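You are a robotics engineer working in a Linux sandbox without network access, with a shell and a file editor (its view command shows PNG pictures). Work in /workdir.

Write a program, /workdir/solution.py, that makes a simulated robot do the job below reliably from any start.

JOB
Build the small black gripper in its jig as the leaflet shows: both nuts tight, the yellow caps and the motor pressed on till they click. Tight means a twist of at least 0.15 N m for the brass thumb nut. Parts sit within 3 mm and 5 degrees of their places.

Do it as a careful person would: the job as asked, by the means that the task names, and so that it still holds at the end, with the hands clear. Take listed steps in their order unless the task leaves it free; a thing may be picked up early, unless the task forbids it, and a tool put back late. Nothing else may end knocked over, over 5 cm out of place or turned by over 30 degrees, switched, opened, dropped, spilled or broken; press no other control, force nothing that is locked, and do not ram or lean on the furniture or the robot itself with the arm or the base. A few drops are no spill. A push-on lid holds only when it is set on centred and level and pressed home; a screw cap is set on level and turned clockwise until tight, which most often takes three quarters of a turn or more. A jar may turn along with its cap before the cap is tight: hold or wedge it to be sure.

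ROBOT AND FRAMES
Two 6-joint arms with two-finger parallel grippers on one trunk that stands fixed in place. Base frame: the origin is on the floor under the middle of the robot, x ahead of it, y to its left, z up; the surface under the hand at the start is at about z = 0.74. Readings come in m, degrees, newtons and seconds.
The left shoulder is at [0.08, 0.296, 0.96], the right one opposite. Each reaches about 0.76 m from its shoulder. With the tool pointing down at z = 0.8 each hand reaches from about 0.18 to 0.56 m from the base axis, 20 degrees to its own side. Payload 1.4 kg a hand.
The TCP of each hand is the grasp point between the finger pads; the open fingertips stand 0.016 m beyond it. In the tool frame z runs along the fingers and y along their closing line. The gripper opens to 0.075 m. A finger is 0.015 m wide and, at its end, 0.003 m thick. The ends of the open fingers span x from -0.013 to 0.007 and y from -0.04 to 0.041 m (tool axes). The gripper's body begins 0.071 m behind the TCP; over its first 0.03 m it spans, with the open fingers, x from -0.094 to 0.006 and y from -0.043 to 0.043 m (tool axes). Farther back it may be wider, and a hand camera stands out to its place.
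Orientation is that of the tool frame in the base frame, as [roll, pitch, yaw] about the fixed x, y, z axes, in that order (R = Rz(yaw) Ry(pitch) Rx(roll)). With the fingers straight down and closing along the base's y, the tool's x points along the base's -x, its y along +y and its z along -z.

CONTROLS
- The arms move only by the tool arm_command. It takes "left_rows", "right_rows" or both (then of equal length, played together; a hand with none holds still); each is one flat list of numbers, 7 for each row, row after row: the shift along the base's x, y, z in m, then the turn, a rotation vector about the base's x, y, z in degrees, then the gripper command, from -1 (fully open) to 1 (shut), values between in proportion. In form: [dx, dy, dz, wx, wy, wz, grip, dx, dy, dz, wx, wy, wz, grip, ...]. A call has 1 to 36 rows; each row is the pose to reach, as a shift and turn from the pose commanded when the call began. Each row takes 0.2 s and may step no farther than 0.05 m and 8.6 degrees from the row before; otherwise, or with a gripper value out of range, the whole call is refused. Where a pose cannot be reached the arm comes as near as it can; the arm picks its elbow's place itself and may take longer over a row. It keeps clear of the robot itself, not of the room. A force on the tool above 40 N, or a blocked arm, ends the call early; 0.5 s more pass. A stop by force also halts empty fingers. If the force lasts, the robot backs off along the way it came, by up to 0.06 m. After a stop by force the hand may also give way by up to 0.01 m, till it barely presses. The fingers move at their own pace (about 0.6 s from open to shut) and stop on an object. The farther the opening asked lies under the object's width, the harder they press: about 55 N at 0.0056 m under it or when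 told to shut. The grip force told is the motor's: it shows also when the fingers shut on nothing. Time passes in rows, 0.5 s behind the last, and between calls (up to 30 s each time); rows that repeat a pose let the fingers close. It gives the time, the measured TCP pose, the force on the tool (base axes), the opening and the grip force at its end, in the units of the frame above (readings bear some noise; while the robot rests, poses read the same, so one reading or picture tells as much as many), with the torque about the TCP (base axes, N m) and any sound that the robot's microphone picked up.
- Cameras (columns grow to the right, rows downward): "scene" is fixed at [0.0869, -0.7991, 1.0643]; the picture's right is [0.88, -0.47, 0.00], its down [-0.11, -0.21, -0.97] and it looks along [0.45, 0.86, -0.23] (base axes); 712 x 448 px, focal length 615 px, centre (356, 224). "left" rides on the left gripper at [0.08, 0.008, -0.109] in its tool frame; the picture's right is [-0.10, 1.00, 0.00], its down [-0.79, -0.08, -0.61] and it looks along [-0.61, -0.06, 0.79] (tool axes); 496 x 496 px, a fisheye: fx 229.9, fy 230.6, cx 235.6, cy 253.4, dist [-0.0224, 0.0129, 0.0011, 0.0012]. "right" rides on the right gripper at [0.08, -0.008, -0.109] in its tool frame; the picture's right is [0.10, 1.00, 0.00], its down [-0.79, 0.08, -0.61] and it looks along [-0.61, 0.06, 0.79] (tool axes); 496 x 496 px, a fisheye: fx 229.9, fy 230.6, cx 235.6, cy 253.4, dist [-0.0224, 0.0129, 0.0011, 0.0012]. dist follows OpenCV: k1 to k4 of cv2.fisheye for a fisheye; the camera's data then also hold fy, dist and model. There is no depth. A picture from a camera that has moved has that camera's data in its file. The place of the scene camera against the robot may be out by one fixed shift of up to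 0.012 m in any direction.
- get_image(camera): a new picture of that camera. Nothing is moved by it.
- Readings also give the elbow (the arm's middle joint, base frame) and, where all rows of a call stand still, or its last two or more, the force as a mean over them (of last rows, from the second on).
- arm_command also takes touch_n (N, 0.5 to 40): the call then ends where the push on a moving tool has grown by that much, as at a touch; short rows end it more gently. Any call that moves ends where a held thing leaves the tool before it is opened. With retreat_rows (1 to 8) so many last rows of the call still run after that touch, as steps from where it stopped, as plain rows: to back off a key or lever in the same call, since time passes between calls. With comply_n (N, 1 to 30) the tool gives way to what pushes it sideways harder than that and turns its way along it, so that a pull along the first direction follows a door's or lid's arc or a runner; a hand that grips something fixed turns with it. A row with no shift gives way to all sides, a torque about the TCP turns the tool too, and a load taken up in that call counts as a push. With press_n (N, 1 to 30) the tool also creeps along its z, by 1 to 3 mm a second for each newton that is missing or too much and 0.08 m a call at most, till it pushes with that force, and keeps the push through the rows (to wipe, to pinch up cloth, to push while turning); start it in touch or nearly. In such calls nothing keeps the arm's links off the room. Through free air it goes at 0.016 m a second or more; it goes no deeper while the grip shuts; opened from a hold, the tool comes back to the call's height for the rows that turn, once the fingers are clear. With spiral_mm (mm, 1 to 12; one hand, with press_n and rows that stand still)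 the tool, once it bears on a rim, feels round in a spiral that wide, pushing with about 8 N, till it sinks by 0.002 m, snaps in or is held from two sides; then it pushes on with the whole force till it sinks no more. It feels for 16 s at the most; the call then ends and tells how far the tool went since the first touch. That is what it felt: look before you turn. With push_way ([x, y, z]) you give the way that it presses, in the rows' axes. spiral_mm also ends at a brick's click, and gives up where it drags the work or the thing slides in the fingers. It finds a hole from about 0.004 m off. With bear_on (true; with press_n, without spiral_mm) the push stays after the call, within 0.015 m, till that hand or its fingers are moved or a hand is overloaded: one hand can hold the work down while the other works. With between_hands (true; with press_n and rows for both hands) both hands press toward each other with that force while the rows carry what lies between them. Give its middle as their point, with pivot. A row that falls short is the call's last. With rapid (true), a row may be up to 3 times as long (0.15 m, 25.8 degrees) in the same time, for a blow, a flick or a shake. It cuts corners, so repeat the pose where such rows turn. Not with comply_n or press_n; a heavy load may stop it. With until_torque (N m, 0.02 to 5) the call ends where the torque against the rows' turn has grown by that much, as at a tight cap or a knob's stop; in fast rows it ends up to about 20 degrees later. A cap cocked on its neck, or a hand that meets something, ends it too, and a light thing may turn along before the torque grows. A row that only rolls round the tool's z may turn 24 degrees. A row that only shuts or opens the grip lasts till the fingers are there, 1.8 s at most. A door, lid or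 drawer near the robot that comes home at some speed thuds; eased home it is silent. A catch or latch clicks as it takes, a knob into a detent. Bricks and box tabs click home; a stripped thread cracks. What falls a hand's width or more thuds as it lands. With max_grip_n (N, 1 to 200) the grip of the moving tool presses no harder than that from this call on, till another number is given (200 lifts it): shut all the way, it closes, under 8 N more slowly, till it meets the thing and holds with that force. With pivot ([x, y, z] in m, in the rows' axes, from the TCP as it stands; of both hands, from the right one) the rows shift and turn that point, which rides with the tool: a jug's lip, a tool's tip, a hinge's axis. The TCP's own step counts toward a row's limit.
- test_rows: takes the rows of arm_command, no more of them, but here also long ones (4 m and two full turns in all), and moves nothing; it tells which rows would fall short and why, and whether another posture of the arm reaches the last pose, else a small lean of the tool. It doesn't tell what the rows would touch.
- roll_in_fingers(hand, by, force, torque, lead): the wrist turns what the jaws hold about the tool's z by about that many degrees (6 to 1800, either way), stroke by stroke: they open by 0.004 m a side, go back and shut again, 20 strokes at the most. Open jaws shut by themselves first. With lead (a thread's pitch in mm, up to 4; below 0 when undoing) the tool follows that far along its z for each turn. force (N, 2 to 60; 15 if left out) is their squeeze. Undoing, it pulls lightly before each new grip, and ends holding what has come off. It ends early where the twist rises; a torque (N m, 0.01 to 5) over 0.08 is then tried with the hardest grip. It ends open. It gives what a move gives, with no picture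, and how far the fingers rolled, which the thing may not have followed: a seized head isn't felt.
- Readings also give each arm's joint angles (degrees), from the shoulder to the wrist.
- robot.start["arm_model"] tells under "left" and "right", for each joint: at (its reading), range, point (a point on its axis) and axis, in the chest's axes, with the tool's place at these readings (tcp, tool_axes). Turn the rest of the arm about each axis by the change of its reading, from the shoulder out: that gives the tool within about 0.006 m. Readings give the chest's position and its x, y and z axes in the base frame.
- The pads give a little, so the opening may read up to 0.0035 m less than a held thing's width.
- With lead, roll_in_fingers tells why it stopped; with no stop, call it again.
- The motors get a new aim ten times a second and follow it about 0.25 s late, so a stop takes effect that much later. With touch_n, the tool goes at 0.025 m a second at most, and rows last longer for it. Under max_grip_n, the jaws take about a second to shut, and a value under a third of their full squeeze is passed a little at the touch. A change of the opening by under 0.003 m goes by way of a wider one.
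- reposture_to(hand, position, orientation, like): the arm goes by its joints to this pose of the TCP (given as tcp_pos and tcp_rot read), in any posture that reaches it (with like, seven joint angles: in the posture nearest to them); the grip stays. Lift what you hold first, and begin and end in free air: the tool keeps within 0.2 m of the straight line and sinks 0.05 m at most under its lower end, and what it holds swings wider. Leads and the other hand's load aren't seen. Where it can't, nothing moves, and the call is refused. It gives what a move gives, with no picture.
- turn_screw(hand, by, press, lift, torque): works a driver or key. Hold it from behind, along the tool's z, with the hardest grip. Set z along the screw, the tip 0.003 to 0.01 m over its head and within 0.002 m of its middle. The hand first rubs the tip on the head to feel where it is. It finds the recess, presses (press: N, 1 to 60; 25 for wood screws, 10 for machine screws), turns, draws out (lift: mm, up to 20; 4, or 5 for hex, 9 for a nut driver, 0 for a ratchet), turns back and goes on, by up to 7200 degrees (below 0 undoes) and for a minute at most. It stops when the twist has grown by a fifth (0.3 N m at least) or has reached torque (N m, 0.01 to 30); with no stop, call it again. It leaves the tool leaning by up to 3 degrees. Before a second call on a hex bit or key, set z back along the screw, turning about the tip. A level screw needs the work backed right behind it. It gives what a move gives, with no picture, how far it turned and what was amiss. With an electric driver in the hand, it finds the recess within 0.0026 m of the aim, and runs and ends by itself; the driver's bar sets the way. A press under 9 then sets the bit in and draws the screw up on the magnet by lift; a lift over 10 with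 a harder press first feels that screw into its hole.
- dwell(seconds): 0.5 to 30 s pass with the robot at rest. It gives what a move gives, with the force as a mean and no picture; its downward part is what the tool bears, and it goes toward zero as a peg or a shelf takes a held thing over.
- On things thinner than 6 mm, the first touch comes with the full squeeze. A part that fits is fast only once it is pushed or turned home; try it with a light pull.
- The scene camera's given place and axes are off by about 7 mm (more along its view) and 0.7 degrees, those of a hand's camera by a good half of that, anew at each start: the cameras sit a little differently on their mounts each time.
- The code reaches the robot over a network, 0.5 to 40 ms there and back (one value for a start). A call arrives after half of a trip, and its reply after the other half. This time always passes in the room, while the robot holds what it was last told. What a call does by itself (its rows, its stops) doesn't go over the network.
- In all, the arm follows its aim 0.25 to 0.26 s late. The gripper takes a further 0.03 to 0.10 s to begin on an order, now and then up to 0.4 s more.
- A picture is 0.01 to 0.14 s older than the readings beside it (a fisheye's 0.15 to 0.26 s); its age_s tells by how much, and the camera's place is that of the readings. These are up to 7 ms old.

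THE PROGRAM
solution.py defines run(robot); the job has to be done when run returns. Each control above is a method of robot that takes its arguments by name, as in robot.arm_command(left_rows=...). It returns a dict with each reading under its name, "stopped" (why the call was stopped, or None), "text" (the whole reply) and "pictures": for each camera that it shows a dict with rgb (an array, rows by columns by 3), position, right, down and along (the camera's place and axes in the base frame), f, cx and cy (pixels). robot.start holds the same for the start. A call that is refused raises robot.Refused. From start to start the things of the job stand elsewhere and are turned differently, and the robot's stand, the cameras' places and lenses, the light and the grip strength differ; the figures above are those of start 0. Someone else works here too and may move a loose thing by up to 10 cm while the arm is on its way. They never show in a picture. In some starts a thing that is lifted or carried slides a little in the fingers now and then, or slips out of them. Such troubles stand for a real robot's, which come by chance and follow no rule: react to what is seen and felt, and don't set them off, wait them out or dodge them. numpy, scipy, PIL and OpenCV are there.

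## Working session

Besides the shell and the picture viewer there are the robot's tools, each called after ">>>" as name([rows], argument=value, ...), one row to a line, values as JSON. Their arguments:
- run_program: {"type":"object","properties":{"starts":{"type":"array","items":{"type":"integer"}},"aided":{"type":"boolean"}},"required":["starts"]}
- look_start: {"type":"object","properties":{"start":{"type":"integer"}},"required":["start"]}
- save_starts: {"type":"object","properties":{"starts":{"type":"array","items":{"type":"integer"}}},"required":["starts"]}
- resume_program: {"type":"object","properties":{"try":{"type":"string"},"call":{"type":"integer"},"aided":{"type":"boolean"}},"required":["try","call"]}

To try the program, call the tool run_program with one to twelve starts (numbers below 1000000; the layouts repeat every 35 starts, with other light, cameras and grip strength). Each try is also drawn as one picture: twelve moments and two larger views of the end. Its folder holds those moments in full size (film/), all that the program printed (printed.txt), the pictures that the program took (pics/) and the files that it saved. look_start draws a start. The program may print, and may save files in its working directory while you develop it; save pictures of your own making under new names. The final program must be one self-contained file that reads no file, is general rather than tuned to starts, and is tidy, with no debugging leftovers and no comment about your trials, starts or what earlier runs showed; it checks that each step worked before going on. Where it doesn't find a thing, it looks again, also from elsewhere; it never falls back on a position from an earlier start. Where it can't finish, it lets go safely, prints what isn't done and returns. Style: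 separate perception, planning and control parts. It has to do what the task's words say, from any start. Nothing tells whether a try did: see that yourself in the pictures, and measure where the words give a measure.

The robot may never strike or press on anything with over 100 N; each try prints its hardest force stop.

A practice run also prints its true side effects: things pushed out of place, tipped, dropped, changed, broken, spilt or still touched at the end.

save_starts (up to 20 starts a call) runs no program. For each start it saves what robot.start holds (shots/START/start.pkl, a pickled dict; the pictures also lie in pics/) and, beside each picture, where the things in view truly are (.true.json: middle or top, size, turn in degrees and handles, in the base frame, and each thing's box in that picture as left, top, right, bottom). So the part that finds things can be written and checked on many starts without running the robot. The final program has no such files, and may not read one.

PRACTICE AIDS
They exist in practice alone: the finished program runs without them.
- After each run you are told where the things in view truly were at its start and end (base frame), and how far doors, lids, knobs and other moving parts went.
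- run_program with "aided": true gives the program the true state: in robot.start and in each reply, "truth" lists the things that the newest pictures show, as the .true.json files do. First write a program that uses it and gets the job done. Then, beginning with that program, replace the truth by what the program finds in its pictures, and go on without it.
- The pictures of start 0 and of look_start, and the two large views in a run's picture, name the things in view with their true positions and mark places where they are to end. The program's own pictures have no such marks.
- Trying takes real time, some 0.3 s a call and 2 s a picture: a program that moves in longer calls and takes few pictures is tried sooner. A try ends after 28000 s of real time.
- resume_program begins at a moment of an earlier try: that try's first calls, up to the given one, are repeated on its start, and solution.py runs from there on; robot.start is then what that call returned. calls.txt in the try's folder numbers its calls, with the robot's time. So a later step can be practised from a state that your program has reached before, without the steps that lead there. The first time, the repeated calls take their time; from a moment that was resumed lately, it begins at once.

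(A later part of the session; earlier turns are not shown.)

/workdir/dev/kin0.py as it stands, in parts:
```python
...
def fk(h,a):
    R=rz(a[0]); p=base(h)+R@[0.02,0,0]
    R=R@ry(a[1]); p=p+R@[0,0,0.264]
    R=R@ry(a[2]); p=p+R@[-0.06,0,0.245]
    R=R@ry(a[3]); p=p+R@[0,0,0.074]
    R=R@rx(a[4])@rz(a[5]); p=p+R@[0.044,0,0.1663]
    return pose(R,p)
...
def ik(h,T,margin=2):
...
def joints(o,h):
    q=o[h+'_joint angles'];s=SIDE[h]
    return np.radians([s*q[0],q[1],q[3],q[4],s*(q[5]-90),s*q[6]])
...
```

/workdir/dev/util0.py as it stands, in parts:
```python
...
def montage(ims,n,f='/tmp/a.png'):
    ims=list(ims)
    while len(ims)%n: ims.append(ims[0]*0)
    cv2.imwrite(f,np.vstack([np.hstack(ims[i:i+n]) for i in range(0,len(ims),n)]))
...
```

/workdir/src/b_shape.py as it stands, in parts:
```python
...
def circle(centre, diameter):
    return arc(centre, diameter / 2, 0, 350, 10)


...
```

```bash
cd /workdir && cat dev/m.py && cat dev/fitparts.py && cat solution.py | head -150
```

```text
# parametric models for measuring
import sys,pickle,time;sys.path.insert(0,'/workdir/dev')
import kin0
from util0 import camT,montage,zoom,topview
for f in ('a_geometry','b_shape','d_vision'): exec(open(f'/workdir/src/{f}.py').read())
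def jig(p):
    S=[Solid('plate',-p['t'],0,box(-p['w'],p['y0'],p['w'],p['y1']),spacing=3)]
    a,b,c,d=p['lx'],p['ly'],p['ly2'],p['lt']
    R=[Solid('green',0,p['lh'],[(p['lxi'],b-d),(a+d,b-d),(a+d,p['lye']),(a,p['lye']),(a,b),(p['lxi'],b)]),
       Solid('green',0,p['lh'],[(p['lxi'],c),(a,c),(a,p['lye2']),(a+d,p['lye2']),(a+d,c+d),(p['lxi'],c+d)]),
       Solid('green',0,p['ph'],box(p['px0'],p['py0'],p['px1'],p['py1'])),
       Solid(None,0,p['bh'],box(p['bx0'],p['by0'],p['bx1'],p['by1']))]
    an=p['ang'];u=np.array([np.cos(an*DEG),np.sin(an*DEG)]);r=p['sr']
    A=arc((p['s1x'],p['s1y']),r,an+90,an-90,20);B=arc((p['s2x'],p['s2y']),r,an+90,an-90,20)
    atx=lambda q:q+u*(p['bx0']-q[0])/u[0]; aty=lambda q:q+u*(p['by0']-q[1])/u[1]
    R.append(Solid('green',p['bh'],p['gh'],np.vstack([atx(A[0]),A,aty(A[-1]),(p['bx1'],p['by0']),(p['bx1'],p['by1']),(p['bx0'],p['by1']),atx(B[0]),B,atx(B[-1])])))
    return S+R+[s.mirror() for s in R]
JP=dict(t=9,w=84,y0=-77,y1=117.4,lx=55.5,ly=-38.5,ly2=16.7,lt=6.3,lh=4.7,lxi=42,lye=-31,lye2=7,ph=15.4,px0=15,px1=26.6,py0=90.7,py1=106.3,bh=8,gh=10,bx0=29,bx1=63.7,by0=22,by1=68.8,ang=40,sr=7.3,s1x=48.1,s1y=29.7,s2x=40,s2y=53.6)
def draw(view,sights,scale=3,crop=None):
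    im=cv2.resize(view.rgb[...,::-1],None,fx=scale,fy=scale,interpolation=cv2.INTER_CUBIC)
    for s in sights:
        for q,m in zip(s.pixels,s.edges.materials): cv2.circle(im,tuple(np.round(((q+0.5)*scale-0.5)*8).astype(int)),6,(0,0,255) if MATERIALS[m] not in('crease','red') else (255,255,0),-1,cv2.LINE_AA,3)
    if crop:
        P=np.vstack([s.pixels for s in sights[-1:]]);c=(P.min(0)+P.max(0))/2*scale
        im=cv2.getRectSubPix(im,(crop,crop),tuple(map(float,c)))
    return cv2.rotate(im,cv2.ROTATE_180)
def hand_hulls(w,margin):
    F=np.array([(16,0,0,2.5),(-12,-20,1.4,7),(-40,-70,2.8,20),(-58,-92,3.6,21)])*MM
    H=[]
    for s in (-1,1):
        C=[[(x,s*(w/2+y),z) for x in (xb,0.006) for y in (g,t)] for z,xb,g,t in F]
        H+=[C[i]+C[i+1] for i in range(3)]
    H.append(list(itertools.product((-0.095,0.008),(-0.06,0.06),(-0.2,-0.05))))
    return Hulls(H,margin)
class Param(Shape):
    """shape whose edge points can be differentiated by the parameters"""
    def __init__(s,fn,p,keys):
        Shape.__init__(s,fn(p)); from scipy.spatial import cKDTree
        s.D=np.zeros((len(s.points),3,len(keys)))
        feat=lambda S:np.c_[S.points*1000,S.faces[0]*3,S.faces[1]*3]
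        for k,key in enumerate(keys):
            q=dict(p);q[key]+=0.002;o=Shape.__new__(Shape);o.solids=fn(q);o._sample_edges()
            d,i=cKDTree(feat(o)).query(feat(s));s.D[:,:,k]=np.where(d[:,None]<0.05,(o.points[i]-s.points)/0.002,0)
        s.tree=cKDTree(np.c_[s.points*1000,s.tangents])
def fit_params(fn,p,keys,obs,iters=4,psig=3,reach=(3,)):
    """obs: dicts with view, T (thing in camera), T0 prior, spread, blockers"""
    p=dict(p)
    for it in range(iters):
        S=Param(fn,p,keys);H=np.eye(len(keys))/psig**2;g=np.zeros(len(keys));sup=[]
        for o in obs:
            sg=Sighting(o['view'],S,lambda x:o['T0']@nudged(np.eye(4),x),o['blk'])
            o['x'],info=align([sg],o['spread'],o['x'],reach);o['info']=info
            sg.choose_edges(o['x']);o['sg']=sg;o['T']=sg.pose_of(o['x'])
            if sg.count<6: continue
            sg.find_candidates(4);gap,w=sg.pull(np.zeros(sg.count),1.3 if it<iters-2 else 0.7);w=w/0.5
            A=np.einsum('nck,nc->nk',sg.slopes(o['x'],o['spread']),sg.normals)
            idx=S.tree.query(np.c_[sg.edges.points*1000,sg.edges.tangents])[1]
            G=np.stack([np.sum((o['view'].project(apply(o['T'],sg.edges.points+1e-5*e))-sg.pixels)*sg.normals,1)/1e-5 for e in np.eye(3)],1)
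            B=np.einsum('nc,nck->nk',G,S.D[idx])
            Haa=(A.T*w)@A+np.eye(6);Hab=(A.T*w)@B;ga=(A.T*w)@gap-o['x']/o['spread']
            H+=(B.T*w)@B-Hab.T@np.linalg.solve(Haa,Hab);g+=(B.T*w)@gap-Hab.T@np.linalg.solve(Haa,ga);sup.append(sg.support)
        d=np.linalg.solve(H,g)
        for k,v in zip(keys,d): p[k]+=1.3*v
        print(it,'support %.3f'%np.mean(sup),'step %.2f'%abs(d).max())
    sd=np.sqrt(np.diag(np.linalg.inv(H)))
    print(' '.join('%s=%.2f(%.2f)'%(k,p[k],s) for k,s in zip(keys,sd)))
    return p
exec(open('fitkin.py').read().split("for h in HANDS")[0])
KIN={h:pickle.load(open(f'/tmp/kin_{h}.pkl','rb')) for h in HANDS}
def cam(i):
    l=L[i];h=l['hand'];x,M=KIN[h];a=kin0.ik(h,kin0.read(l['read'],h),-5);dn=np.sign(kin0.joints(l['read'],h)-kin0.joints(L[i-1]['read'],h))
    T=kin0.fk(h,a+x[6:12]*DEG+chain(h,a)*x[19:25]*DEG+dn*x[25:31]*DEG);return T@nudged(M,x[12:18]*U),T
def pin(c,d,z0,z1,m='metal'): return Solid(m,z0,z1,circle(c,d),spacing=0.8)
def plate(p): return rounded([(-p['w'],p['y0']),(p['w'],p['y0']),(p['w'],p['y1']),(p['nw'],p['y1']),(p['nw'],p['y2']),(-p['nw'],p['y2']),(-p['nw'],p['y1']),(-p['w'],p['y1'])],[p['r']]*3+[0,p['r2'],p['r2'],0,p['r']])
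def body(p):
    S=[Solid('black',0,p['t'],plate(p)),Solid('black',0,p['th'],box(-p['tw'],p['ty0'],p['tw'],p['ty1']))]
    R=[pin((p['gx'],0),p['d'],p['t'],p['gh']),pin((p['ix'],p['iy']),p['d'],p['t'],p['ih']),pin((p['sx'],p['sy']),p['cd'],p['t'],p['ch']),pin((p['sx'],p['sy']),p['sd'],p['ch'],p['sh'])]
    return S+R+[s.mirror() for s in R]+[pin((p['px'],p['py']),p['pd'],p['t'],p['ph']),pin((p['ax'],p['ay']),p['ad'],p['t'],p['ah']),pin((p['bx'],p['ay']),p['ad'],p['t'],p['ah'])]
def cover(p): return [Solid('black',0,p['t'],plate(p),[circle((s*p[a],p[b]),p[d]) for s in(-1,1) for a,b,d in(('gx','gy','gd'),('ix','iy','id'),('sx','sy','sd'))]+[circle((p['px'],p['py']),p['pd'])])]
def idler(p): return [Solid('metal',0,p['t'],np.vstack([arc((0,0),p['r'],90,270),arc((p['L'],0),p['r'],-90,90)]),[circle((0,0),p['hd'])]),pin((p['L'],0),p['d'],p['t'],p['h'])]
def gear(p):
    g=teeth(16,p['root'],p['tip'],p['fw'],p['tw'],p['ph']);a=np.arctan2(g[:,1],g[:,0])%(2*np.pi);g=g[np.argsort(a)];g=g[(g[:,0]<0)|(abs(g[:,1])>7)]
    return [Solid('metal',0,p['t'],np.vstack([g,[(12,-p['r'])],arc((p['L'],0),p['r'],-90,90),[(12,p['r'])]]),[circle((0,0),p['hd'])]),pin((p['L'],0),p['d'],p['t'],p['h'])]
def pinion(p): return [Solid('white',0,p['t'],teeth(10,p['root'],p['tip'],p['fw'],p['tw'],p['ph']),spacing=0.8),pin((0,0),p['d'],p['t'],p['h'],'white')]
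def finger(p):
    P=np.array([(0,0),(p['x1'],p['y1']),(p['x2'],p['y2']),(p['x3'],p['y3'])]);d=unit(np.diff(P,axis=0));an=np.arctan2(d[:,1],d[:,0])/DEG;n=np.c_[d[:,1],-d[:,0]];r=[p['r0'],p['r1'],p['r2']]
    X=lambda i,s:P[i]+np.linalg.solve(n[i-1:i+1],s*np.array(r[i-1:i+1]))
    o=np.vstack([arc(P[0],r[0],an[0]+90,an[0]+270),X(1,1),X(2,1),arc(P[3],r[2],an[2]-90,an[2]+90),X(2,-1),X(1,-1)])
    return [Solid('black',0,p['t'],o,[circle(P[0],p['hd']),circle(P[1],p['hd'])]),Solid('black',p['t'],p['h'],box(p['tx0'],p['ty0'],p['tx1'],p['ty1']))]
def pad(p): return [Solid('red',0,p['h'],box(-p['w'],-p['l'],p['w'],p['l'],p['r']),[box(p['x0'],p['y0'],p['x1'],p['y1'])])]
def sensor(p): return [Solid('blue',0,p['h'],box(-p['l'],-p['w'],p['l'],p['w'],p['r']),[circle((p['x0'],p['y']),p['d']),circle((p['x1'],p['y']),p['d'])],0.8)]
def cap(p): return [pin((0,0),p['d'],0,p['h'],'yellow')]
def nut(p): return [Solid('metal',0,p['h'],circle((0,0),p['d']),[circle((0,0),p['hd'])])]
def motor(p): return [pin((0,0),p['d'],0,p['h']),pin((0,0),p['d2'],p['h'],p['h2'],'black')]
PL=dict(w=55,y0=-41,y1=13,y2=33,nw=16,r=6,r2=6,gx=16,ix=8,iy=24,sx=46,sy=-31,px=-16,py=-26)
FP=dict(x1=-8,y1=24,x2=-27,y2=53,x3=-27,y3=77,r0=7,r1=6.5,r2=6.5,t=7,h=25,hd=7,tx0=-30,tx1=-24,ty0=58,ty1=79)
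GP=dict(t=7,r=6.5,L=42,hd=7,d=6,h=24,root=13.3,tip=17.5,fw=3.2,tw=1,ph=0)
MODELS={'body':(body,dict(PL,t=8,th=18,tw=14,ty0=-60,ty1=-43,d=6,gh=21,ih=21,cd=12,ch=17,sd=6,sh=35,pd=5,ph=17,ax=14,bx=26,ay=-29,ad=4,ah=14),[0]),
'cover':(cover,dict(PL,t=6,gy=0,gd=8,id=8,sd=8,pd=18),[11]),'idler':(idler,dict(t=7,r=6.5,L=42,hd=7,d=6,h=24),[2,6]),
'brass':(gear,dict(GP),[1]),'steel':(gear,dict(GP),[5]),'pinion':(pinion,dict(t=7,root=7.3,tip=11.5,fw=3.2,tw=1,ph=0,d=9,h=22),[9]),
'rfinger':(finger,FP,[7]),'lfinger':(lambda p:[s.mirror() for s in finger(p)],FP,[3]),'pad':(pad,dict(h=16,w=7.5,l=15,r=2,x0=-3.5,x1=3.5,y0=-11,y1=11),[4,8]),
'sensor':(sensor,dict(h=8,l=12,w=7,r=1.5,x0=-6,x1=6,y=0,d=5),[10]),'cap':(cap,dict(d=14,h=13),[13,15]),'nut':(nut,dict(d=24,h=16,hd=7),[14]),'motor':(motor,dict(d=24,h=45,d2=23,h2=52),[16])}
HH=hand_hulls(0.075,0.003);ims=[]
for name in sys.argv[1:]:
    fn,p,ks=MODELS[name];S=Shape(fn(p));obs=[]
    for k in ks:
        I=[i for i,l in enumerate(L) if l['tag'].startswith('%d '%k)]
        t=L[I[0]]['truth'][k] if k<16 else dict(centre=[0.595,0.235,0],yaw=0)
        P=flat_pose(*t['centre'][:2],0.74,t['yaw']*DEG)@pose(-S.middle*[1,1,0]);C=[cam(i) for i in I];V=[View(L[i]['pic']) for i in I]
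        mk=lambda S:[Sighting(v,S,lambda x,c=c:inverse(c)@nudged(P,x),[(HH,inverse(c)@T)]) for v,(c,T) in zip(V,C)]
        sg=mk(S);x,sc=sweep(sg,np.zeros(6),lattice((.008,.001),(.008,.001),(.002,.002),None,None,None))
        if 'root' in p:
            r=[sweep(mk(Shape(fn(dict(p,ph=ph)))),x,lattice((.001,.0005),(.001,.0005),None,None,None,None),0.6)[1] for ph in range(0,36,2)];p['ph']=2*np.argmax(r);S=Shape(fn(p));sg=mk(S)
        x,_=align(sg,[.01,.01,.003,1e-5,1e-5,.02],x);print(name,'offset',x/U)
        for v,(c,T) in zip(V,C): obs.append(dict(view=v,T0=inverse(c)@nudged(P,x),x=np.zeros(6),spread=np.r_[[.0007]*3,[.2*DEG]*3],blk=[(HH,inverse(c)@T)]))
    import io,contextlib;f=io.StringIO()
    with contextlib.redirect_stdout(f): p=fit_params(fn,p,[k for k in p if k not in ('gy',)],obs,8,reach=(4,3),psig=1.5)
    print('  ',*f.getvalue().split('\n')[-3:])
    for o in obs[-6::2]: ims.append(draw(o['view'],[o['sg']],int(np.clip(0.17/S.radius,3,9)),400))
montage(ims,3 if len(ims)<10 else 6)
import numpy as np, pickle, time
from scipy.spatial.transform import Rotation as Rot
SIDE={'left':-1.,'right':1.}
LIM=np.radians([[-140,140],[-88,118],[15,175],[-88,88],[-88,88],[-118,118]])
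def rx(a): c,s=np.cos(a),np.sin(a); return np.array([[1,0,0],[0,c,-s],[0,s,c]])
def ry(a): c,s=np.cos(a),np.sin(a); return np.array([[c,0,s],[0,1,0],[-s,0,c]])
def rz(a): c,s=np.cos(a),np.sin(a); return np.array([[c,-s,0],[s,c,0],[0,0,1]])
def pose(R=None,p=(0,0,0)):
    T=np.eye(4)
    if R is not None: T[:3,:3]=R
    T[:3,3]=p; return T
def inv(T): return pose(T[:3,:3].T,-T[:3,:3].T@T[:3,3])
def base(h): return np.array([0.06,-0.3*SIDE[h],0.9602])
def fk(h,a):
    R=rz(a[0]); p=base(h)+R@[0.02,0,0]
    R=R@ry(a[1]); p=p+R@[0,0,0.264]
    R=R@ry(a[2]); p=p+R@[-0.06,0,0.245]
    R=R@ry(a[3]); p=p+R@[0,0,0.074]
    R=R@rx(a[4])@rz(a[5]); p=p+R@[0.044,0,0.1663]
    return pose(R,p)
L2=np.hypot(0.245,0.06); B2=np.arctan2(0.06,0.245)
def ik(h,T,margin=2):
    R=T[:3,:3]; W=T[:3,3]-R@[0.044,0,0.1663]-base(h)
    az=np.arctan2(W[1],W[0]); M=rz(-az)@R; z=M[:,2]
    a5=np.arcsin(-z[1]); t=np.arctan2(z[0],z[2])%(2*np.pi)
    N=(ry(t)@rx(a5)).T@M; a6=np.arctan2(N[1,0],N[0,0])
    r=np.hypot(W[0],W[1])-0.02-0.074*np.sin(t); zz=W[2]-0.074*np.cos(t)
    c=(r*r+zz*zz-0.264**2-L2**2)/(2*0.264*L2)
    if abs(c)>1: return None
    e=np.arccos(c); q2=np.arctan2(r,zz)-np.arctan2(L2*np.sin(e),0.264+L2*np.cos(e)); q3=e+B2
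    a=np.array([az,q2,q3,t-q2-q3,a5,a6])
    m=np.radians(margin)
    if (a<LIM[:,0]+m).any() or (a>LIM[:,1]-m).any(): return None
    return a
def tool(yaw,tilt,side=0):
    return rz(np.radians(yaw))@rx(np.radians(side))@ry(np.radians(180-tilt))
def read(o,h): return pose(Rot.from_euler('xyz',o[h+'_tcp_rot'],degrees=True).as_matrix(),o[h+'_tcp_pos'])
def joints(o,h):
    q=o[h+'_joint angles'];s=SIDE[h]
    return np.radians([s*q[0],q[1],q[3],q[4],s*(q[5]-90),s*q[6]])
class Bot:
    def __init__(s,robot):
        s.r=robot; s.last=robot.start; s.log=[]; s.moves=[]
        s.cmd={h:read(s.last,h) for h in SIDE}; s.g={h:-1. for h in SIDE}
    def play(s,h,Ts,hold=0,**k):
        Ts=list(Ts)+[Ts[-1]]*hold
        while Ts:
            c=s.cmd[h]; part,Ts=Ts[:20],Ts[20:]; rows=[]
            for T in part: rows+=list(T[:3,3]-c[:3,3])+list(Rot.from_matrix(T[:3,:3]@c[:3,:3].T).as_rotvec(degrees=True))+[s.g[h]]
            t=time.time()
            o=s.r.arm_command(**{h+'_rows':[float(x) for x in rows]},**k)
            s.cmd[h]=part[-1]; s.last=o; o.pop('truth',None)
            s.moves.append((h,part[-1],o,time.time()-t,len(part)))
            e=np.linalg.norm(read(o,h)[:3,3]-part[-1][:3,3])
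            if o['stopped'] or e>0.02:
                print('SHORT',h,e,o['stopped'],[l for l in o['text'].split('\n') if not l.startswith(('left_','right_','chest'))]); s.cmd[h]=read(o,h); break
        return o
    def go(s,h,T,hold=1):
        a0=ik(h,s.cmd[h],-3); a1=ik(h,T)
        if a0 is None: a0=joints(s.last,h)
        if a1 is None: print('unreachable',h,T[:3,3]); return None
        n=1
        while True:
            Ts=[fk(h,a0+(a1-a0)*i/n) for i in range(n+1)]; Ts[0]=s.cmd[h]
            if all(np.linalg.norm(A[:3,3]-B[:3,3])<0.04 and Rot.from_matrix(A[:3,:3].T@B[:3,:3]).magnitude()<np.radians(7) for A,B in zip(Ts,Ts[1:])): break
            n+=1
        zmin=min(Ts[0][2,3],T[2,3])
        for X in Ts[1:-1]: X[2,3]=max(X[2,3],zmin)
        return s.play(h,Ts[1:],hold)
    def pic(s,h,tag):
        t=time.time(); o=s.r.get_image(camera=h)
        s.log.append(dict(tag=tag,hand=h,pic=o['pictures'][h],read={k:v for k,v in s.last.items() if k not in('pictures','text')},cmd=s.cmd.get(h),truth=o.get('truth'),dt=time.time()-t)); return o
    def save(s): pickle.dump(dict(log=s.log,moves=s.moves),open('log.pkl','wb'))
def run(robot):
    b=Bot(robot); t0=time.time()
    home={h:pose(tool(0,10),[0.33,-0.33*SIDE[h],0.92]) for h in SIDE}
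    for h in SIDE: b.go(h,home[h])
    p=robot.start['pictures']['scene'];Rc=np.stack([p['right'],p['down'],p['along']],1);c=p['position']
    ray=lambda u,v:Rc@[(u-356)/p['f'],(v-224)/p['f'],1]
    A=[c+r*(0.742-c[2])/r[2] for r in (ray(355,244),ray(500,316))];e=A[1]-A[0]
    B=[c+r*((a-c)@e)/(r@e) for a,r in zip(A,(ray(421,108),ray(591,120)))];up=B[1]-A[1]
    for h,us in (('left',(0.1,0.3,0.5)),('right',(0.7,0.9))):
        for u in us:
            for v in (0.36,0.66,0.92):
                P=A[0]+u*e+v*up;d=P-base(h);az=np.degrees(np.arctan2(d[1],d[0]))
                for back in (0.05,0.06,0.07,0.09,0.11,0.13):
                    T=pose(tool(az*0.3,45 if v<0.5 else 75),P-[back,0,-0.01])
                    if ik(h,T,3) is not None: b.go(h,T); b.pic(h,'leaf'); break
        b.go(h,home[h])
    # the hands look at each other
    for h,o,s in (('right','left',1),('left','right',-1)):
        b.go(h,pose(tool(90*s,30),[0.34,-0.05*s,0.95]))
        for g in (-1,1):
          b.g[o]=g
          for yaw in (0,-40,-90,45):
            b.go(o,pose(tool(yaw*s,0),[0.34,0.03*s,0.84])); b.pic(h,'other'); 
            if g==-1: b.pic('scene','other')
        b.g[o]=-1
        b.go(o,home[o]);b.go(h,home[h])
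    # small steps
    h='right'; T0=pose(tool(20,20),[0.5,-0.27,0.80]); b.g[h]=1; b.go(h,T0,3)
    for ax in range(3):
        for d in (1,2,3,4,5,6,5,4,3,2,1,0,-1,-2,-3,0):
            T=T0.copy();T[ax,3]+=d*0.001;o=b.play(h,[T])
            print('step',ax,d,np.round((np.array(o[h+'_tcp_pos'])-T0[:3,3])*1000,1),np.round(np.degrees(ik(h,read(o,h))-ik(h,T)),2),o[h+'_wrist_force'],o['time_s'])
    for z in (0.78,0.77,0.765,0.76,0.755,0.75,0.745,0.74,0.735,0.73,0.725,0.735,0.745,0.755,0.765,0.8):
        T=T0.copy();T[2,3]=z;o=b.play(h,[T],1);b.pic(h,'press')
        print('press',z,np.round((np.array(o[h+'_tcp_pos'])-[0.5,-0.27,0])*1000,1),np.round(np.degrees(ik(h,read(o,h))-ik(h,T)),2),o[h+'_wrist_force'],o[h+'_moment'],o['stopped'])
        if o['stopped']: break
    b.save()
```

View /workdir/start0/pics/000_scene.png

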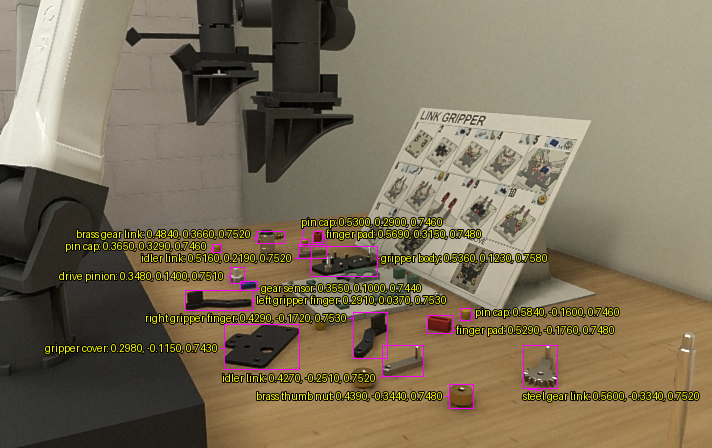

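```bash
cd /workdir/dev && cat > /tmp/v.py <<'E'
import sys;sys.path.insert(0,'/workdir/dev')
from util0 import *
L=pickle.load(open('/workdir/runs/003_start9/log.pkl','rb'))['log']
print([(i,l['tag']) for i,l in enumerate(L) if i==0 or L[i-1]['tag']!=l['tag']])
montage([L[i]['pic']['rgb'][...,::-1] for i in (0,2,4,6,50,140)],3)
E
python /tmp/v.py; ls /tmp/*.pkl; cat fitkin.py; cat /workdir/shots/0/pics/*scene.true.json | head -c 2500
```

```text
[(0, 'grip'), (5, '0 gripper body'), (11, '1 brass gear link'), (17, '2 idler link'), (22, '3 left gripper finger'), (28, '4 finger pad'), (34, '13 pin cap'), (40, '16 motor'), (46, 'jig'), (66, 'grip'), (71, '5 steel gear link'), (77, '6 idler link'), (83, '7 right gripper finger'), (89, '8 finger pad'), (95, '9 drive pinion'), (101, '10 gear sensor'), (107, '11 gripper cover'), (113, '12 pin cap'), (119, '14 brass thumb nut'), (125, '15 pin cap'), (131, 'jig')]
/tmp/jigfit.pkl
/tmp/kin_left.pkl
/tmp/kin_right.pkl
from m import *
from scipy.optimize import least_squares
np.set_printoptions(precision=2,suppress=True,linewidth=200)
L=pickle.load(open('/workdir/runs/003_start9/log.pkl','rb'))['log']
p,obs=pickle.load(open('/tmp/jigfit.pkl','rb'))
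U=np.r_[[MM]*3,[DEG]*3]
def chain(h,a):
    P=[];A=[];R=np.eye(3);p=kin0.base(h)
    for ax,f,d in ((2,rot_z,(0.02,0,0)),(1,rot_y,(0,0,.264)),(1,rot_y,(-.06,0,.245)),(1,rot_y,(0,0,.074)),(0,rot_x,(0,0,0)),(2,rot_z,(0,0,0.07))):
        P.append(p);A.append(R[:,ax]);R=R@f(a[len(P)-1]);p=p+R@d
    P.append(p);P=np.array(P);C=[P[1],(P[1]+P[2])/2,(P[2]+P[3])/2,P[4],P[5],P[6]];m=[0,1.2,0.9,0.45,0.35,0.7]
    return np.array([sum(np.cross(C[k]-P[j],[0,0,-9.81*m[k]])@A[j] for k in range(j,6)) for j in range(6)])
for h in HANDS:
    O=[(L[i],T,info) for i,T,info in obs if L[i]['hand']==h]
    M=np.mean([inverse(kin0.read(l['read'],h))@camT(l['pic']) for l in L if l['hand']==h],0);u,_,v=np.linalg.svd(M[:3,:3]);M[:3,:3]=u@v
    d1=np.array([difference(kin0.read(l['read'],h),kin0.fk(h,kin0.joints(l['read'],h)))/U for l in L if l['hand']==h])
    d2=np.array([difference(camT(l['pic'])@inverse(M),kin0.fk(h,kin0.joints(l['read'],h)))/U for l in L if l['hand']==h])
    print(h,'tcp-fk',d1.mean(0),d1.std(0),'cam-fk',d2.std(0),'cam-tcp',(d1-d2).std(0));print(repr(M[:3]*1000))
    A=[kin0.ik(h,camT(l['pic'])@inverse(M),-5) for l,_,_ in O];G=[chain(h,a) for a in A]
    def res(x,raw=False):
        J=nudged(flat_pose(0.528,-0.118,0.749,-90*DEG),x[:6]*U);r=[]
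        for (l,T,info),a,g in zip(O,A,G):
            T=T.copy();T[:3,3]*=1+x[18]/100
            pred=kin0.fk(h,a+x[6:12]*DEG+g*x[19:25]*DEG+(a-np.mean(A,0))*x[25:31]/100)
            r.append(difference(J@inverse(T)@inverse(nudged(M,x[12:18]*U)),pred)/U)
        return np.array(r) if raw else np.r_[(np.array(r)/[.4,.4,.4,.15,.15,.15]).ravel(),x/sig]
    e=1e-4
    for name,sig in (('offs',[50,50,2,e,e,.5]+[5]*6+[4]*3+[.5]*3+[2]+[e]*12),('offs+sag',[50,50,2,e,e,.5]+[5]*6+[4]*3+[.5]*3+[2]+[.3,.3,.3,3,3,3]+[e]*6),('+base+tool',[50,50,20,5,5,5]+[5]*6+[20]*3+[5]*3+[2]+[.3,.3,.3,3,3,3]+[e]*6),('+gain',[50,50,2,e,e,.5]+[5]*6+[4]*3+[.5]*3+[2]+[.3,.3,.3,3,3,3]+[3]*6)):
        sig=np.array(sig);s=least_squares(res,np.zeros(31),loss='soft_l1',x_scale=sig);x=s.x
        print(name,'rms',1.48*np.median(abs(res(x,True)),0));print('   jig',x[:6],'off',x[6:12],'mount',x[12:18],'scale',x[18].round(2),'sag',x[19:25],'gain',x[25:])
{"time_s": 0.0, "things": [{"name": "gripper body", "centre": [0.536, 0.123, 0.758], "size": [0.11, 0.093, 0.035], "yaw": 13.0, "tilt": 0, "foot_top_z": [0.74, 0.775], "box": [311, 246, 377, 276]}, {"name": "brass gear link", "centre": [0.484, 0.366, 0.752], "size": [0.066, 0.035, 0.024], "yaw": -152.0, "tilt": 0, "foot_top_z": [0.74, 0.764], "box": [257, 231, 284, 243]}, {"name": "idler link", "centre": [0.516, 0.219, 0.752], "size": [0.055, 0.013, 0.024], "yaw": 177.0, "tilt": 0, "foot_top_z": [0.74, 0.764], "box": [298, 244, 326, 258]}, {"name": "left gripper finger", "centre": [0.291, 0.037, 0.753], "size": [0.042, 0.09, 0.025], "yaw": 92.0, "tilt": 0, "foot_top_z": [0.74, 0.765], "box": [185, 290, 252, 310]}, {"name": "finger pad", "centre": [0.569, 0.315, 0.748], "size": [0.015, 0.03, 0.016], "yaw": 148.0, "tilt": 0, "foot_top_z": [0.74, 0.756], "box":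 [313, 231, 322, 242]}, {"name": "steel gear link", "centre": [0.56, -0.334, 0.752], "size": [0.066, 0.035, 0.024], "yaw": 36.0, "tilt": 0, "foot_top_z": [0.74, 0.764], "box": [523, 345, 557, 388]}, {"name": "idler link", "centre": [0.427, -0.251, 0.752], "size": [0.055, 0.013, 0.024], "yaw": 6.0, "tilt": 0, "foot_top_z": [0.74, 0.764], "box": [382, 345, 423, 376]}, {"name": "right gripper finger", "centre": [0.429, -0.172, 0.753], "size": [0.042, 0.09, 0.025], "yaw": -69.0, "tilt": 0, "foot_top_z": [0.74, 0.765], "box": [353, 312, 387, 358]}, {"name": "finger pad", "centre": [0.529, -0.176, 0.748], "size": [0.015, 0.03, 0.016], "yaw": 38.0, "tilt": 0, "foot_top_z": [0.74, 0.756], "box": [427, 315, 452, 333]}, {"name": "drive pinion", "centre": [0.348, 0.14, 0.751], "size": [0.023, 0.023, 0.022], "yaw": 93.0, "tilt": 0, "foot_top_z": [0.74, 0.762], "box": [230, 267, 244, 283]}, {"name": "gear sensor", "centre": [0.355, 0.1, 0.744], "size": [0.024, 0.014, 0.008], "yaw": 176.0, "tilt": 0, "foot_top_z": [0.74, 0.748], "box": [240, 281, 257, 290]}, {"name": "gripper cover", "centre": [0.298, -0.115, 0.743], "size": [0.11, 0.074, 0.006], "yaw": 46.0, "tilt": 0, "foot_top_z": [0.74, 0.746], "box": [224, 324, 299, 369]}, {"name": "pin cap", "centre": [0.365, 0.329, 0.746], "size": [0.014, 0.014, 0.013], "yaw": 79.0, "tilt": 0, "foot_top_z": [0.74, 0.753], "box": [213, 244, 221, 252]}, {"name": "pin cap", "centre": [0.53, 0.29, 0.746], "size": [0.014, 0.014, 0.013], "yaw": -152.0, "tilt": 0, "foot_top_z": [0.74, 0.753], "box": [301, 239, 308, 246]}, {"name": "brass thumb nut", "centre": [0.439, -0.344, 0.748], 
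```

View /tmp/a.png

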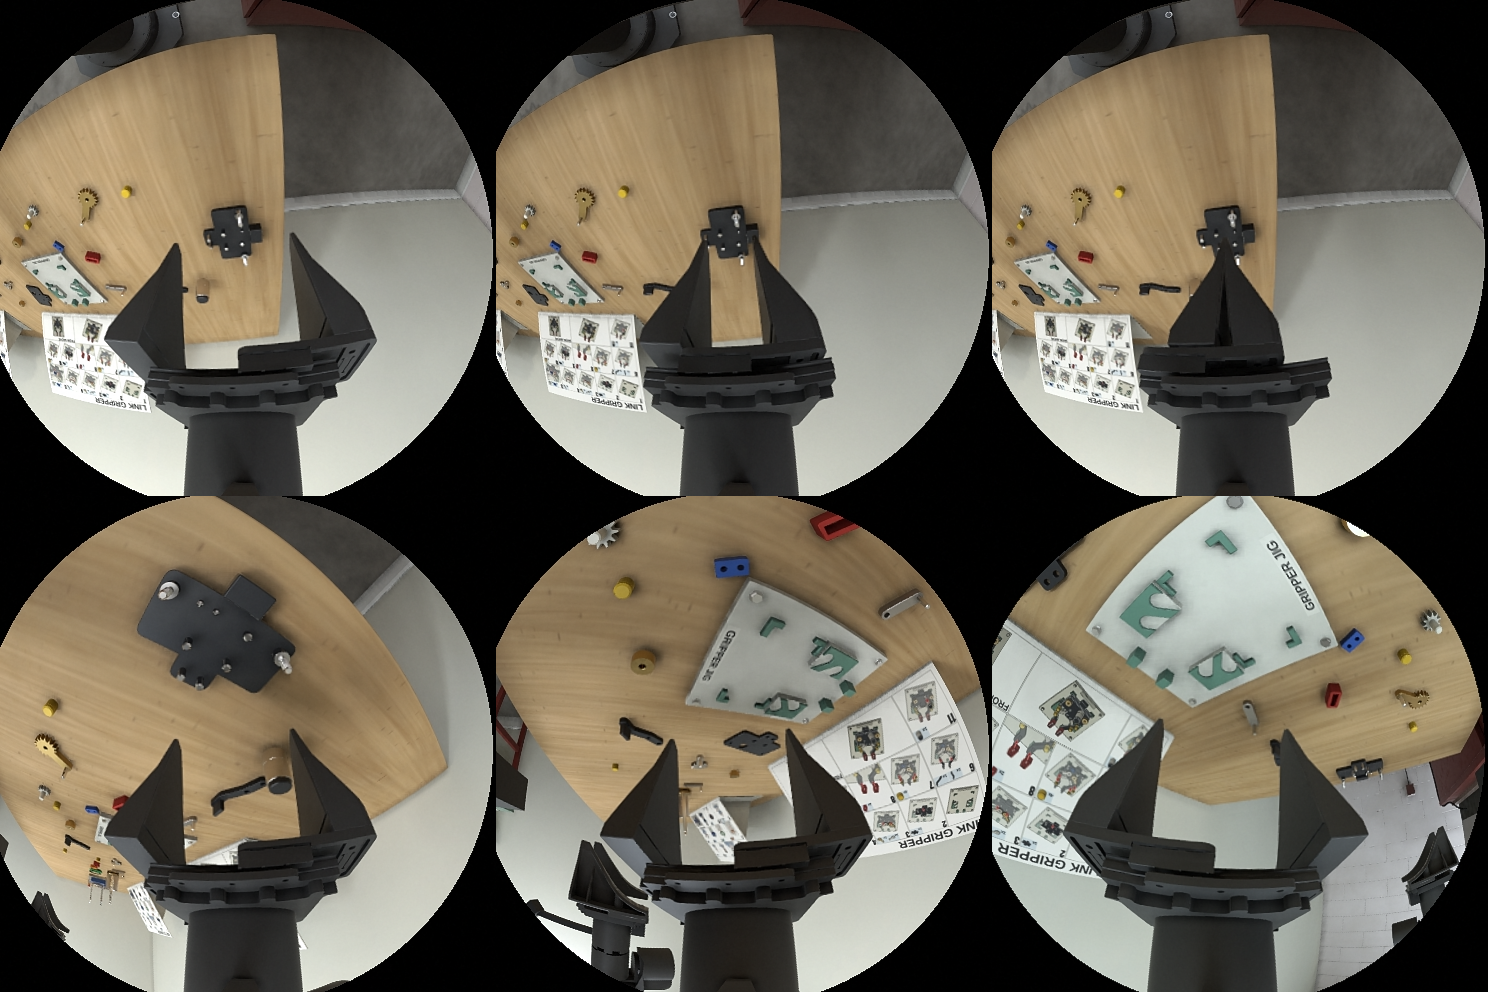

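```bash
cd /workdir/dev && cat > /tmp/k.py <<'E'
import sys;sys.path.insert(0,'/workdir/dev')
from util0 import *
def jac(h,a):
    T=fk(h,a);J=[]
    for i in range(6):
        b=a.copy();b[i]+=1e-6;U=fk(h,b);J.append(np.r_[U[:3,3]-T[:3,3],Rot.from_matrix(U[:3,:3]@T[:3,:3].T).as_rotvec()]/1e-6)
    return np.array(J).T
ims=[]
for run in ('003_start9','004_start0'):
  M=pickle.load(open(f'/workdir/runs/{run}/log.pkl','rb'))['moves']
  for hand in ('left','right'):
    E=[];Q=[]
    for h,T,o,_,n in M:
        if h!=hand: continue
        c=ik(h,T,-5);a=joints(o,h)
        if c is None or abs(c-a).max()>0.1: continue
        w=np.r_[o.get(h+'_mean force',o[h+'_wrist_force']),o[h+'_moment']]
        E.append(np.degrees(a-c));Q.append(jac(h,a).T@w)
    E=np.array(E);Q=np.array(Q)
    print(run,hand,len(E),[ '%.1f/%.2f'%(np.polyfit(np.radians(E[:,i]),Q[:,i],1)[0],np.corrcoef(E[:,i],Q[:,i])[0,1]) for i in range(6)])
    for i in range(6):
        im=np.full((240,240,3),255,np.uint8);cv2.line(im,(120,0),(120,240),(200,)*3);cv2.line(im,(0,120),(240,120),(200,)*3)
        sx=[60,25,25,60,60,60][i];sy=[60,20,20,150,150,150][i]
        cv2.line(im,(120+sx,0),(120+sx,240),(230,)*3)
        for e,q in zip(E[:,i],Q[:,i]): cv2.circle(im,(int(120+e*sx),int(120-q*sy)),1,(0,0,200),-1)
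        ims.append(im)
montage(ims,6)
E
python /tmp/k.py; grep -E "^(step|press)" ../runs/004_start0/printed.txt | cut -c1-150
```

```text
003_start9 left 73 ['33.4/0.23', '-9.5/-0.18', '7.7/0.14', '3.0/0.03', '7.9/0.28', '1.4/0.04']
003_start9 right 117 ['16.9/0.15', '-9.5/-0.18', '6.6/0.10', '0.6/0.01', '1.3/0.05', '4.3/0.19']
004_start0 left 16 ['3.5/0.23', '-0.1/-0.01', '1.2/0.06', '-5.8/-0.18', '3.4/0.14', '0.8/0.24']
004_start0 right 72 ['-1.7/-0.09', '48.0/0.59', '47.0/0.54', '12.9/0.32', '5.7/0.20', '0.9/0.21']
step 0 1 [-0.7 -2.1  0.6] [-0.12 -0.49  0.72 -0.33  0.38 -0.  ] [-1.9, -0.6, 1.1] 77.8
step 0 2 [ 2.1 -1.8  1.8] [-0.09 -0.51  0.49 -0.41  0.4   0.05] [-1.5, 0.1, 0.6] 78.5
step 0 3 [ 2.3 -1.7  1.3] [-0.06 -0.54  0.66 -0.45  0.44  0.07] [-1.8, -0.3, 1.0] 79.2
step 0 4 [ 3.8 -2.3  1.1] [-0.15 -0.5   0.65 -0.58  0.38 -0.01] [-4.8, -0.1, -0.5] 79.9
step 0 5 [ 5.  -1.4  1.5] [-0.05 -0.56  0.68 -0.64  0.36  0.01] [-3.3, -0.1, 0.1] 80.6
step 0 6 [ 6.1 -1.5  0.8] [-0.06 -0.47  0.7  -0.75  0.35 -0.01] [-0.9, -0.4, 0.0] 81.3
step 0 5 [ 6.2 -1.4  0.9] [-0.06 -0.27  0.32 -0.57  0.35 -0.  ] [0.1, 0.5, 0.8] 82.0
step 0 4 [ 4.5 -1.4 -0.5] [-0.03 -0.11  0.37 -0.59  0.42  0.01] [1.3, -0.3, 0.7] 82.8
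step 0 3 [ 4.4 -1.4 -0.6] [-0.03  0.07  0.08 -0.48  0.42 -0.  ] [1.1, -0.1, 0.5] 83.5
step 0 2 [ 2.3 -0.7 -2.2] [ 0.06  0.28  0.09 -0.38  0.43  0.06] [3.0, -1.1, 0.6] 84.2
step 0 1 [ 1.6 -1.1 -3. ] [-0.03  0.44  0.01 -0.43  0.31 -0.03] [1.4, -0.4, -0.4] 84.9
step 0 0 [-1.2 -1.3 -3.7] [-0.02  0.32  0.38 -0.48  0.36 -0.04] [1.7, -0.6, 0.4] 85.6
step 0 -1 [-1.9 -1.6 -3.9] [-0.06  0.39  0.3  -0.49  0.38  0.02] [1.4, 0.0, 0.6] 86.3
step 0 -2 [-3.4 -1.3 -3.6] [-0.01  0.27  0.44 -0.51  0.4   0.06] [-1.4, -0.5, 0.5] 87.0
step 0 -3 [-3.6 -1.5 -3.7] [-0.06  0.36  0.32 -0.58  0.36  0.03] [2.0, 0.3, -1.0] 87.7
step 0 0 [-1.6 -2.4 -2.3] [-0.15 -0.09  0.75 -0.67  0.4  -0.04] [-5.4, -0.3, 0.6] 88.4
step 1 1 [ 0.2 -0.8 -0.9] [-0.12 -0.1   0.46 -0.64  0.26 -0.18] [-1.8, -1.4, 0.8] 89.2
step 1 2 [ 0.2  0.  -0.8] [-0.15 -0.11  0.45 -0.62  0.25 -0.2 ] [0.7, 0.1, -0.1] 89.9
step 1 3 [ 0.   1.4 -0.6] [-0.1  -0.16  0.49 -0.59  0.2  -0.35] [-1.3, -0.1, 0.6] 90.6
step 1 4 [ 0.   2.5 -0.7] [-0.08 -0.15  0.49 -0.61  0.2  -0.34] [-4.3, -0.5, 0.1] 91.3
step 1 5 [ 0.   3.9 -0.7] [-0.03 -0.15  0.49 -0.61  0.22 -0.28] [-1.6, -1.1, 0.4] 92.0
step 1 6 [-0.1  5.2 -0.6] [-0.03 -0.15  0.47 -0.56  0.13 -0.28] [0.2, -0.4, 1.0] 92.7
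step 1 5 [-0.2  5.  -0.8] [ 0.08 -0.14  0.5  -0.61  0.16 -0.18] [0.5, -0.7, 0.9] 93.4
step 1 4 [-0.1  4.2 -0.4] [ 0.11 -0.17  0.44 -0.54  0.21 -0.06] [-0.5, -0.2, 0.2] 94.1
step 1 3 [ 0.1  3.1 -0.5] [ 0.1  -0.12  0.39 -0.54  0.24  0.03] [-1.1, 0.1, 0.6] 94.8
step 1 2 [ 0.2  2.7 -0.3] [ 0.18 -0.12  0.33 -0.5   0.26  0.1 ] [-0.3, -0.5, 0.1] 95.5
step 1 1 [ 0.2  1.6 -0.2] [ 0.2  -0.15  0.37 -0.53  0.37  0.13] [-0.4, -0.7, 0.4] 96.3
step 1 0 [ 0.2  0.2 -0.5] [ 0.15 -0.12  0.4  -0.58  0.35  0.08] [-0.3, -0.8, -0.3] 97.0
step 1 -1 [ 0.4 -0.9 -0.2] [ 0.16 -0.21  0.49 -0.71  0.42  0.1 ] [5.0, 0.4, -0.4] 97.7
step 1 -2 [ 0.3 -0.9 -0.5] [ 0.27 -0.1   0.36 -0.59  0.42  0.29] [1.6, 1.1, 0.9] 98.4
step 1 -3 [ 0.6 -2.6 -0.4] [ 0.21 -0.08  0.31 -0.57  0.5   0.23] [-0.6, -1.1, 0.3] 99.1
step 1 0 [ 0.4 -0.8 -0.5] [ 0.05 -0.11  0.38 -0.58  0.38 -0.11] [0.7, -0.7, 0.5] 99.8
step 2 1 [ 0.1 -0.7 -0.4] [ 0.02 -0.05  0.5  -0.74  0.27 -0.14] [-0.4, -0.2, -0.6] 100.5
step 2 2 [-0.6 -1.  -0.3] [ 0.01  0.05  0.53 -0.67  0.32 -0.17] [-0.7, 0.0, -0.6] 101.2
step 2 3 [-1.1 -0.7 -0.2] [ 0.03  0.15  0.58 -0.69  0.26 -0.16] [0.0, -0.2, -0.6] 102.0
step 2 4 [-1.  -0.5  0.2] [ 0.07  0.3   0.45 -0.62  0.3  -0.14] [0.1, 0.6, -0.5] 102.7
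step 2 5 [-1.4 -1.   0.5] [ 0.02  0.36  0.51 -0.65  0.34 -0.1 ] [-0.9, -0.3, -2.1] 103.4
step 2 6 [-1.5 -0.8  1. ] [ 0.03  0.33  0.71 -0.91  0.29 -0.17] [0.2, 0.1, -0.2] 104.1
step 2 5 [-1.5 -0.8  0.9] [ 0.04  0.3   0.5  -0.58  0.32 -0.17] [-0.3, 0.3, -1.2] 104.8
step 2 4 [-1.1 -1.   1. ] [ 0.    0.19  0.43 -0.49  0.28 -0.2 ] [-0.5, -1.0, 0.2] 105.5
step 2 3 [-1.1 -0.8  1.1] [ 0.03  0.07  0.35 -0.29  0.29 -0.17] [-0.6, 0.0, -0.9] 106.2
step 2 2 [-1.  -1.1  1. ] [-0.01 -0.01  0.25 -0.11  0.27 -0.21] [1.2, -0.1, 0.1] 106.9
step 2 1 [-0.7 -0.8  0.7] [ 0.05 -0.12  0.28 -0.16  0.36 -0.14] [0.1, -0.8, 2.3] 107.7
step 2 0 [ 0.3 -0.8  1.1] [ 0.02 -0.22  0.12 -0.09  0.3  -0.15] [0.5, -0.6, 0.9] 108.4
step 2 -1 [ 0.8 -0.8  1. ] [ 0.04 -0.31  0.07 -0.08  0.37 -0.12] [0.7, 0.2, -0.2] 109.1
step 2 -2 [ 0.7  0.  -0.2] [ 0.14 -0.37  0.24 -0.29  0.34 -0.11] [-3.5, -0.8, 1.2] 109.8
step 2 -3 [ 0.8 -0.8  0. ] [ 0.02 -0.56  0.28 -0.23  0.31 -0.12] [0.4, 0.0, 0.1] 110.5
step 2 0 [ 0.7 -0.5  0.4] [ 0.06 -0.29  0.49 -0.71  0.33 -0.08] [1.6, -0.3, -0.3] 111.2
press 0.78 [ 2.300e+00 -3.000e-01  7.833e+02] [ 0.06 -0.4  -0.06 -0.15  0.3  -0.07] [0.4, -0.2, 1.1] [-0.02, 0.06, 0.03] None
press 0.77 [ 6.00e-01 -1.20e+00  7.72e+02] [-0.03 -0.5   0.46 -0.46  0.29 -0.17] [1.5, -0.1, 0.4] [-0.03, 0.04, -0.02] None
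press 0.765 [  1.7  -1.3 768.1] [-0.07 -0.51  0.2  -0.28  0.26 -0.19] [1.2, -0.7, 0.4] [-0.01, 0.03, 0.01] None
press 0.76 [  1.5   0.  762.2] [ 0.11 -0.42  0.29 -0.47  0.28 -0.12] [1.4, -0.8, 0.5] [-0.02, 0.04, 0.03] None
press 0.755 [ 1.80e+00 -6.00e-01  7.58e+02] [ 0.03 -0.48  0.18 -0.3   0.29 -0.1 ] [-0.6, -0.4, 2.7] [0.0, 0.0, -0.01] None
press 0.75 [  1.8  -0.8 757.8] [ 0.   -1.14  0.05  0.49  0.28 -0.13] [-0.7, -0.8, 3.4] [-0.02, 0.06, 0.02] None
press 0.745 [  1.7  -0.8 757.4] [ 0.   -1.79 -0.03  1.21  0.28 -0.13] [-3.3, -0.4, 6.4] [-0.02, 0.04, -0.02] None
press 0.74 [  1.6  -0.9 757.1] [-0.01 -2.46 -0.09  1.95  0.27 -0.14] [-3.2, -1.2, 9.3] [-0.01, 0.04, -0.03] None
press 0.735 [ 1.700e+00 -5.000e-01  7.568e+02] [ 0.04 -3.11 -0.2   2.7   0.29 -0.09] [-4.1, -0.5, 12.7] [-0.01, 0.14, 0.01] None
press 0.73 [  1.8  -1.3 755. ] [-0.14 -3.22 -1.03  4.22  0.11  0.06] [-10.8, -0.7, 24.6] [-0.03, 0.18, 0.03] None
press 0.725 [  0.   -1.7 758.5] [-0.05 -3.77 -2.67  7.87  0.49  0.1 ] [2.0, 0.1, 1.4] [0.02, 0.06, 0.02] stopped in row 2 (right hand): the force on t
```

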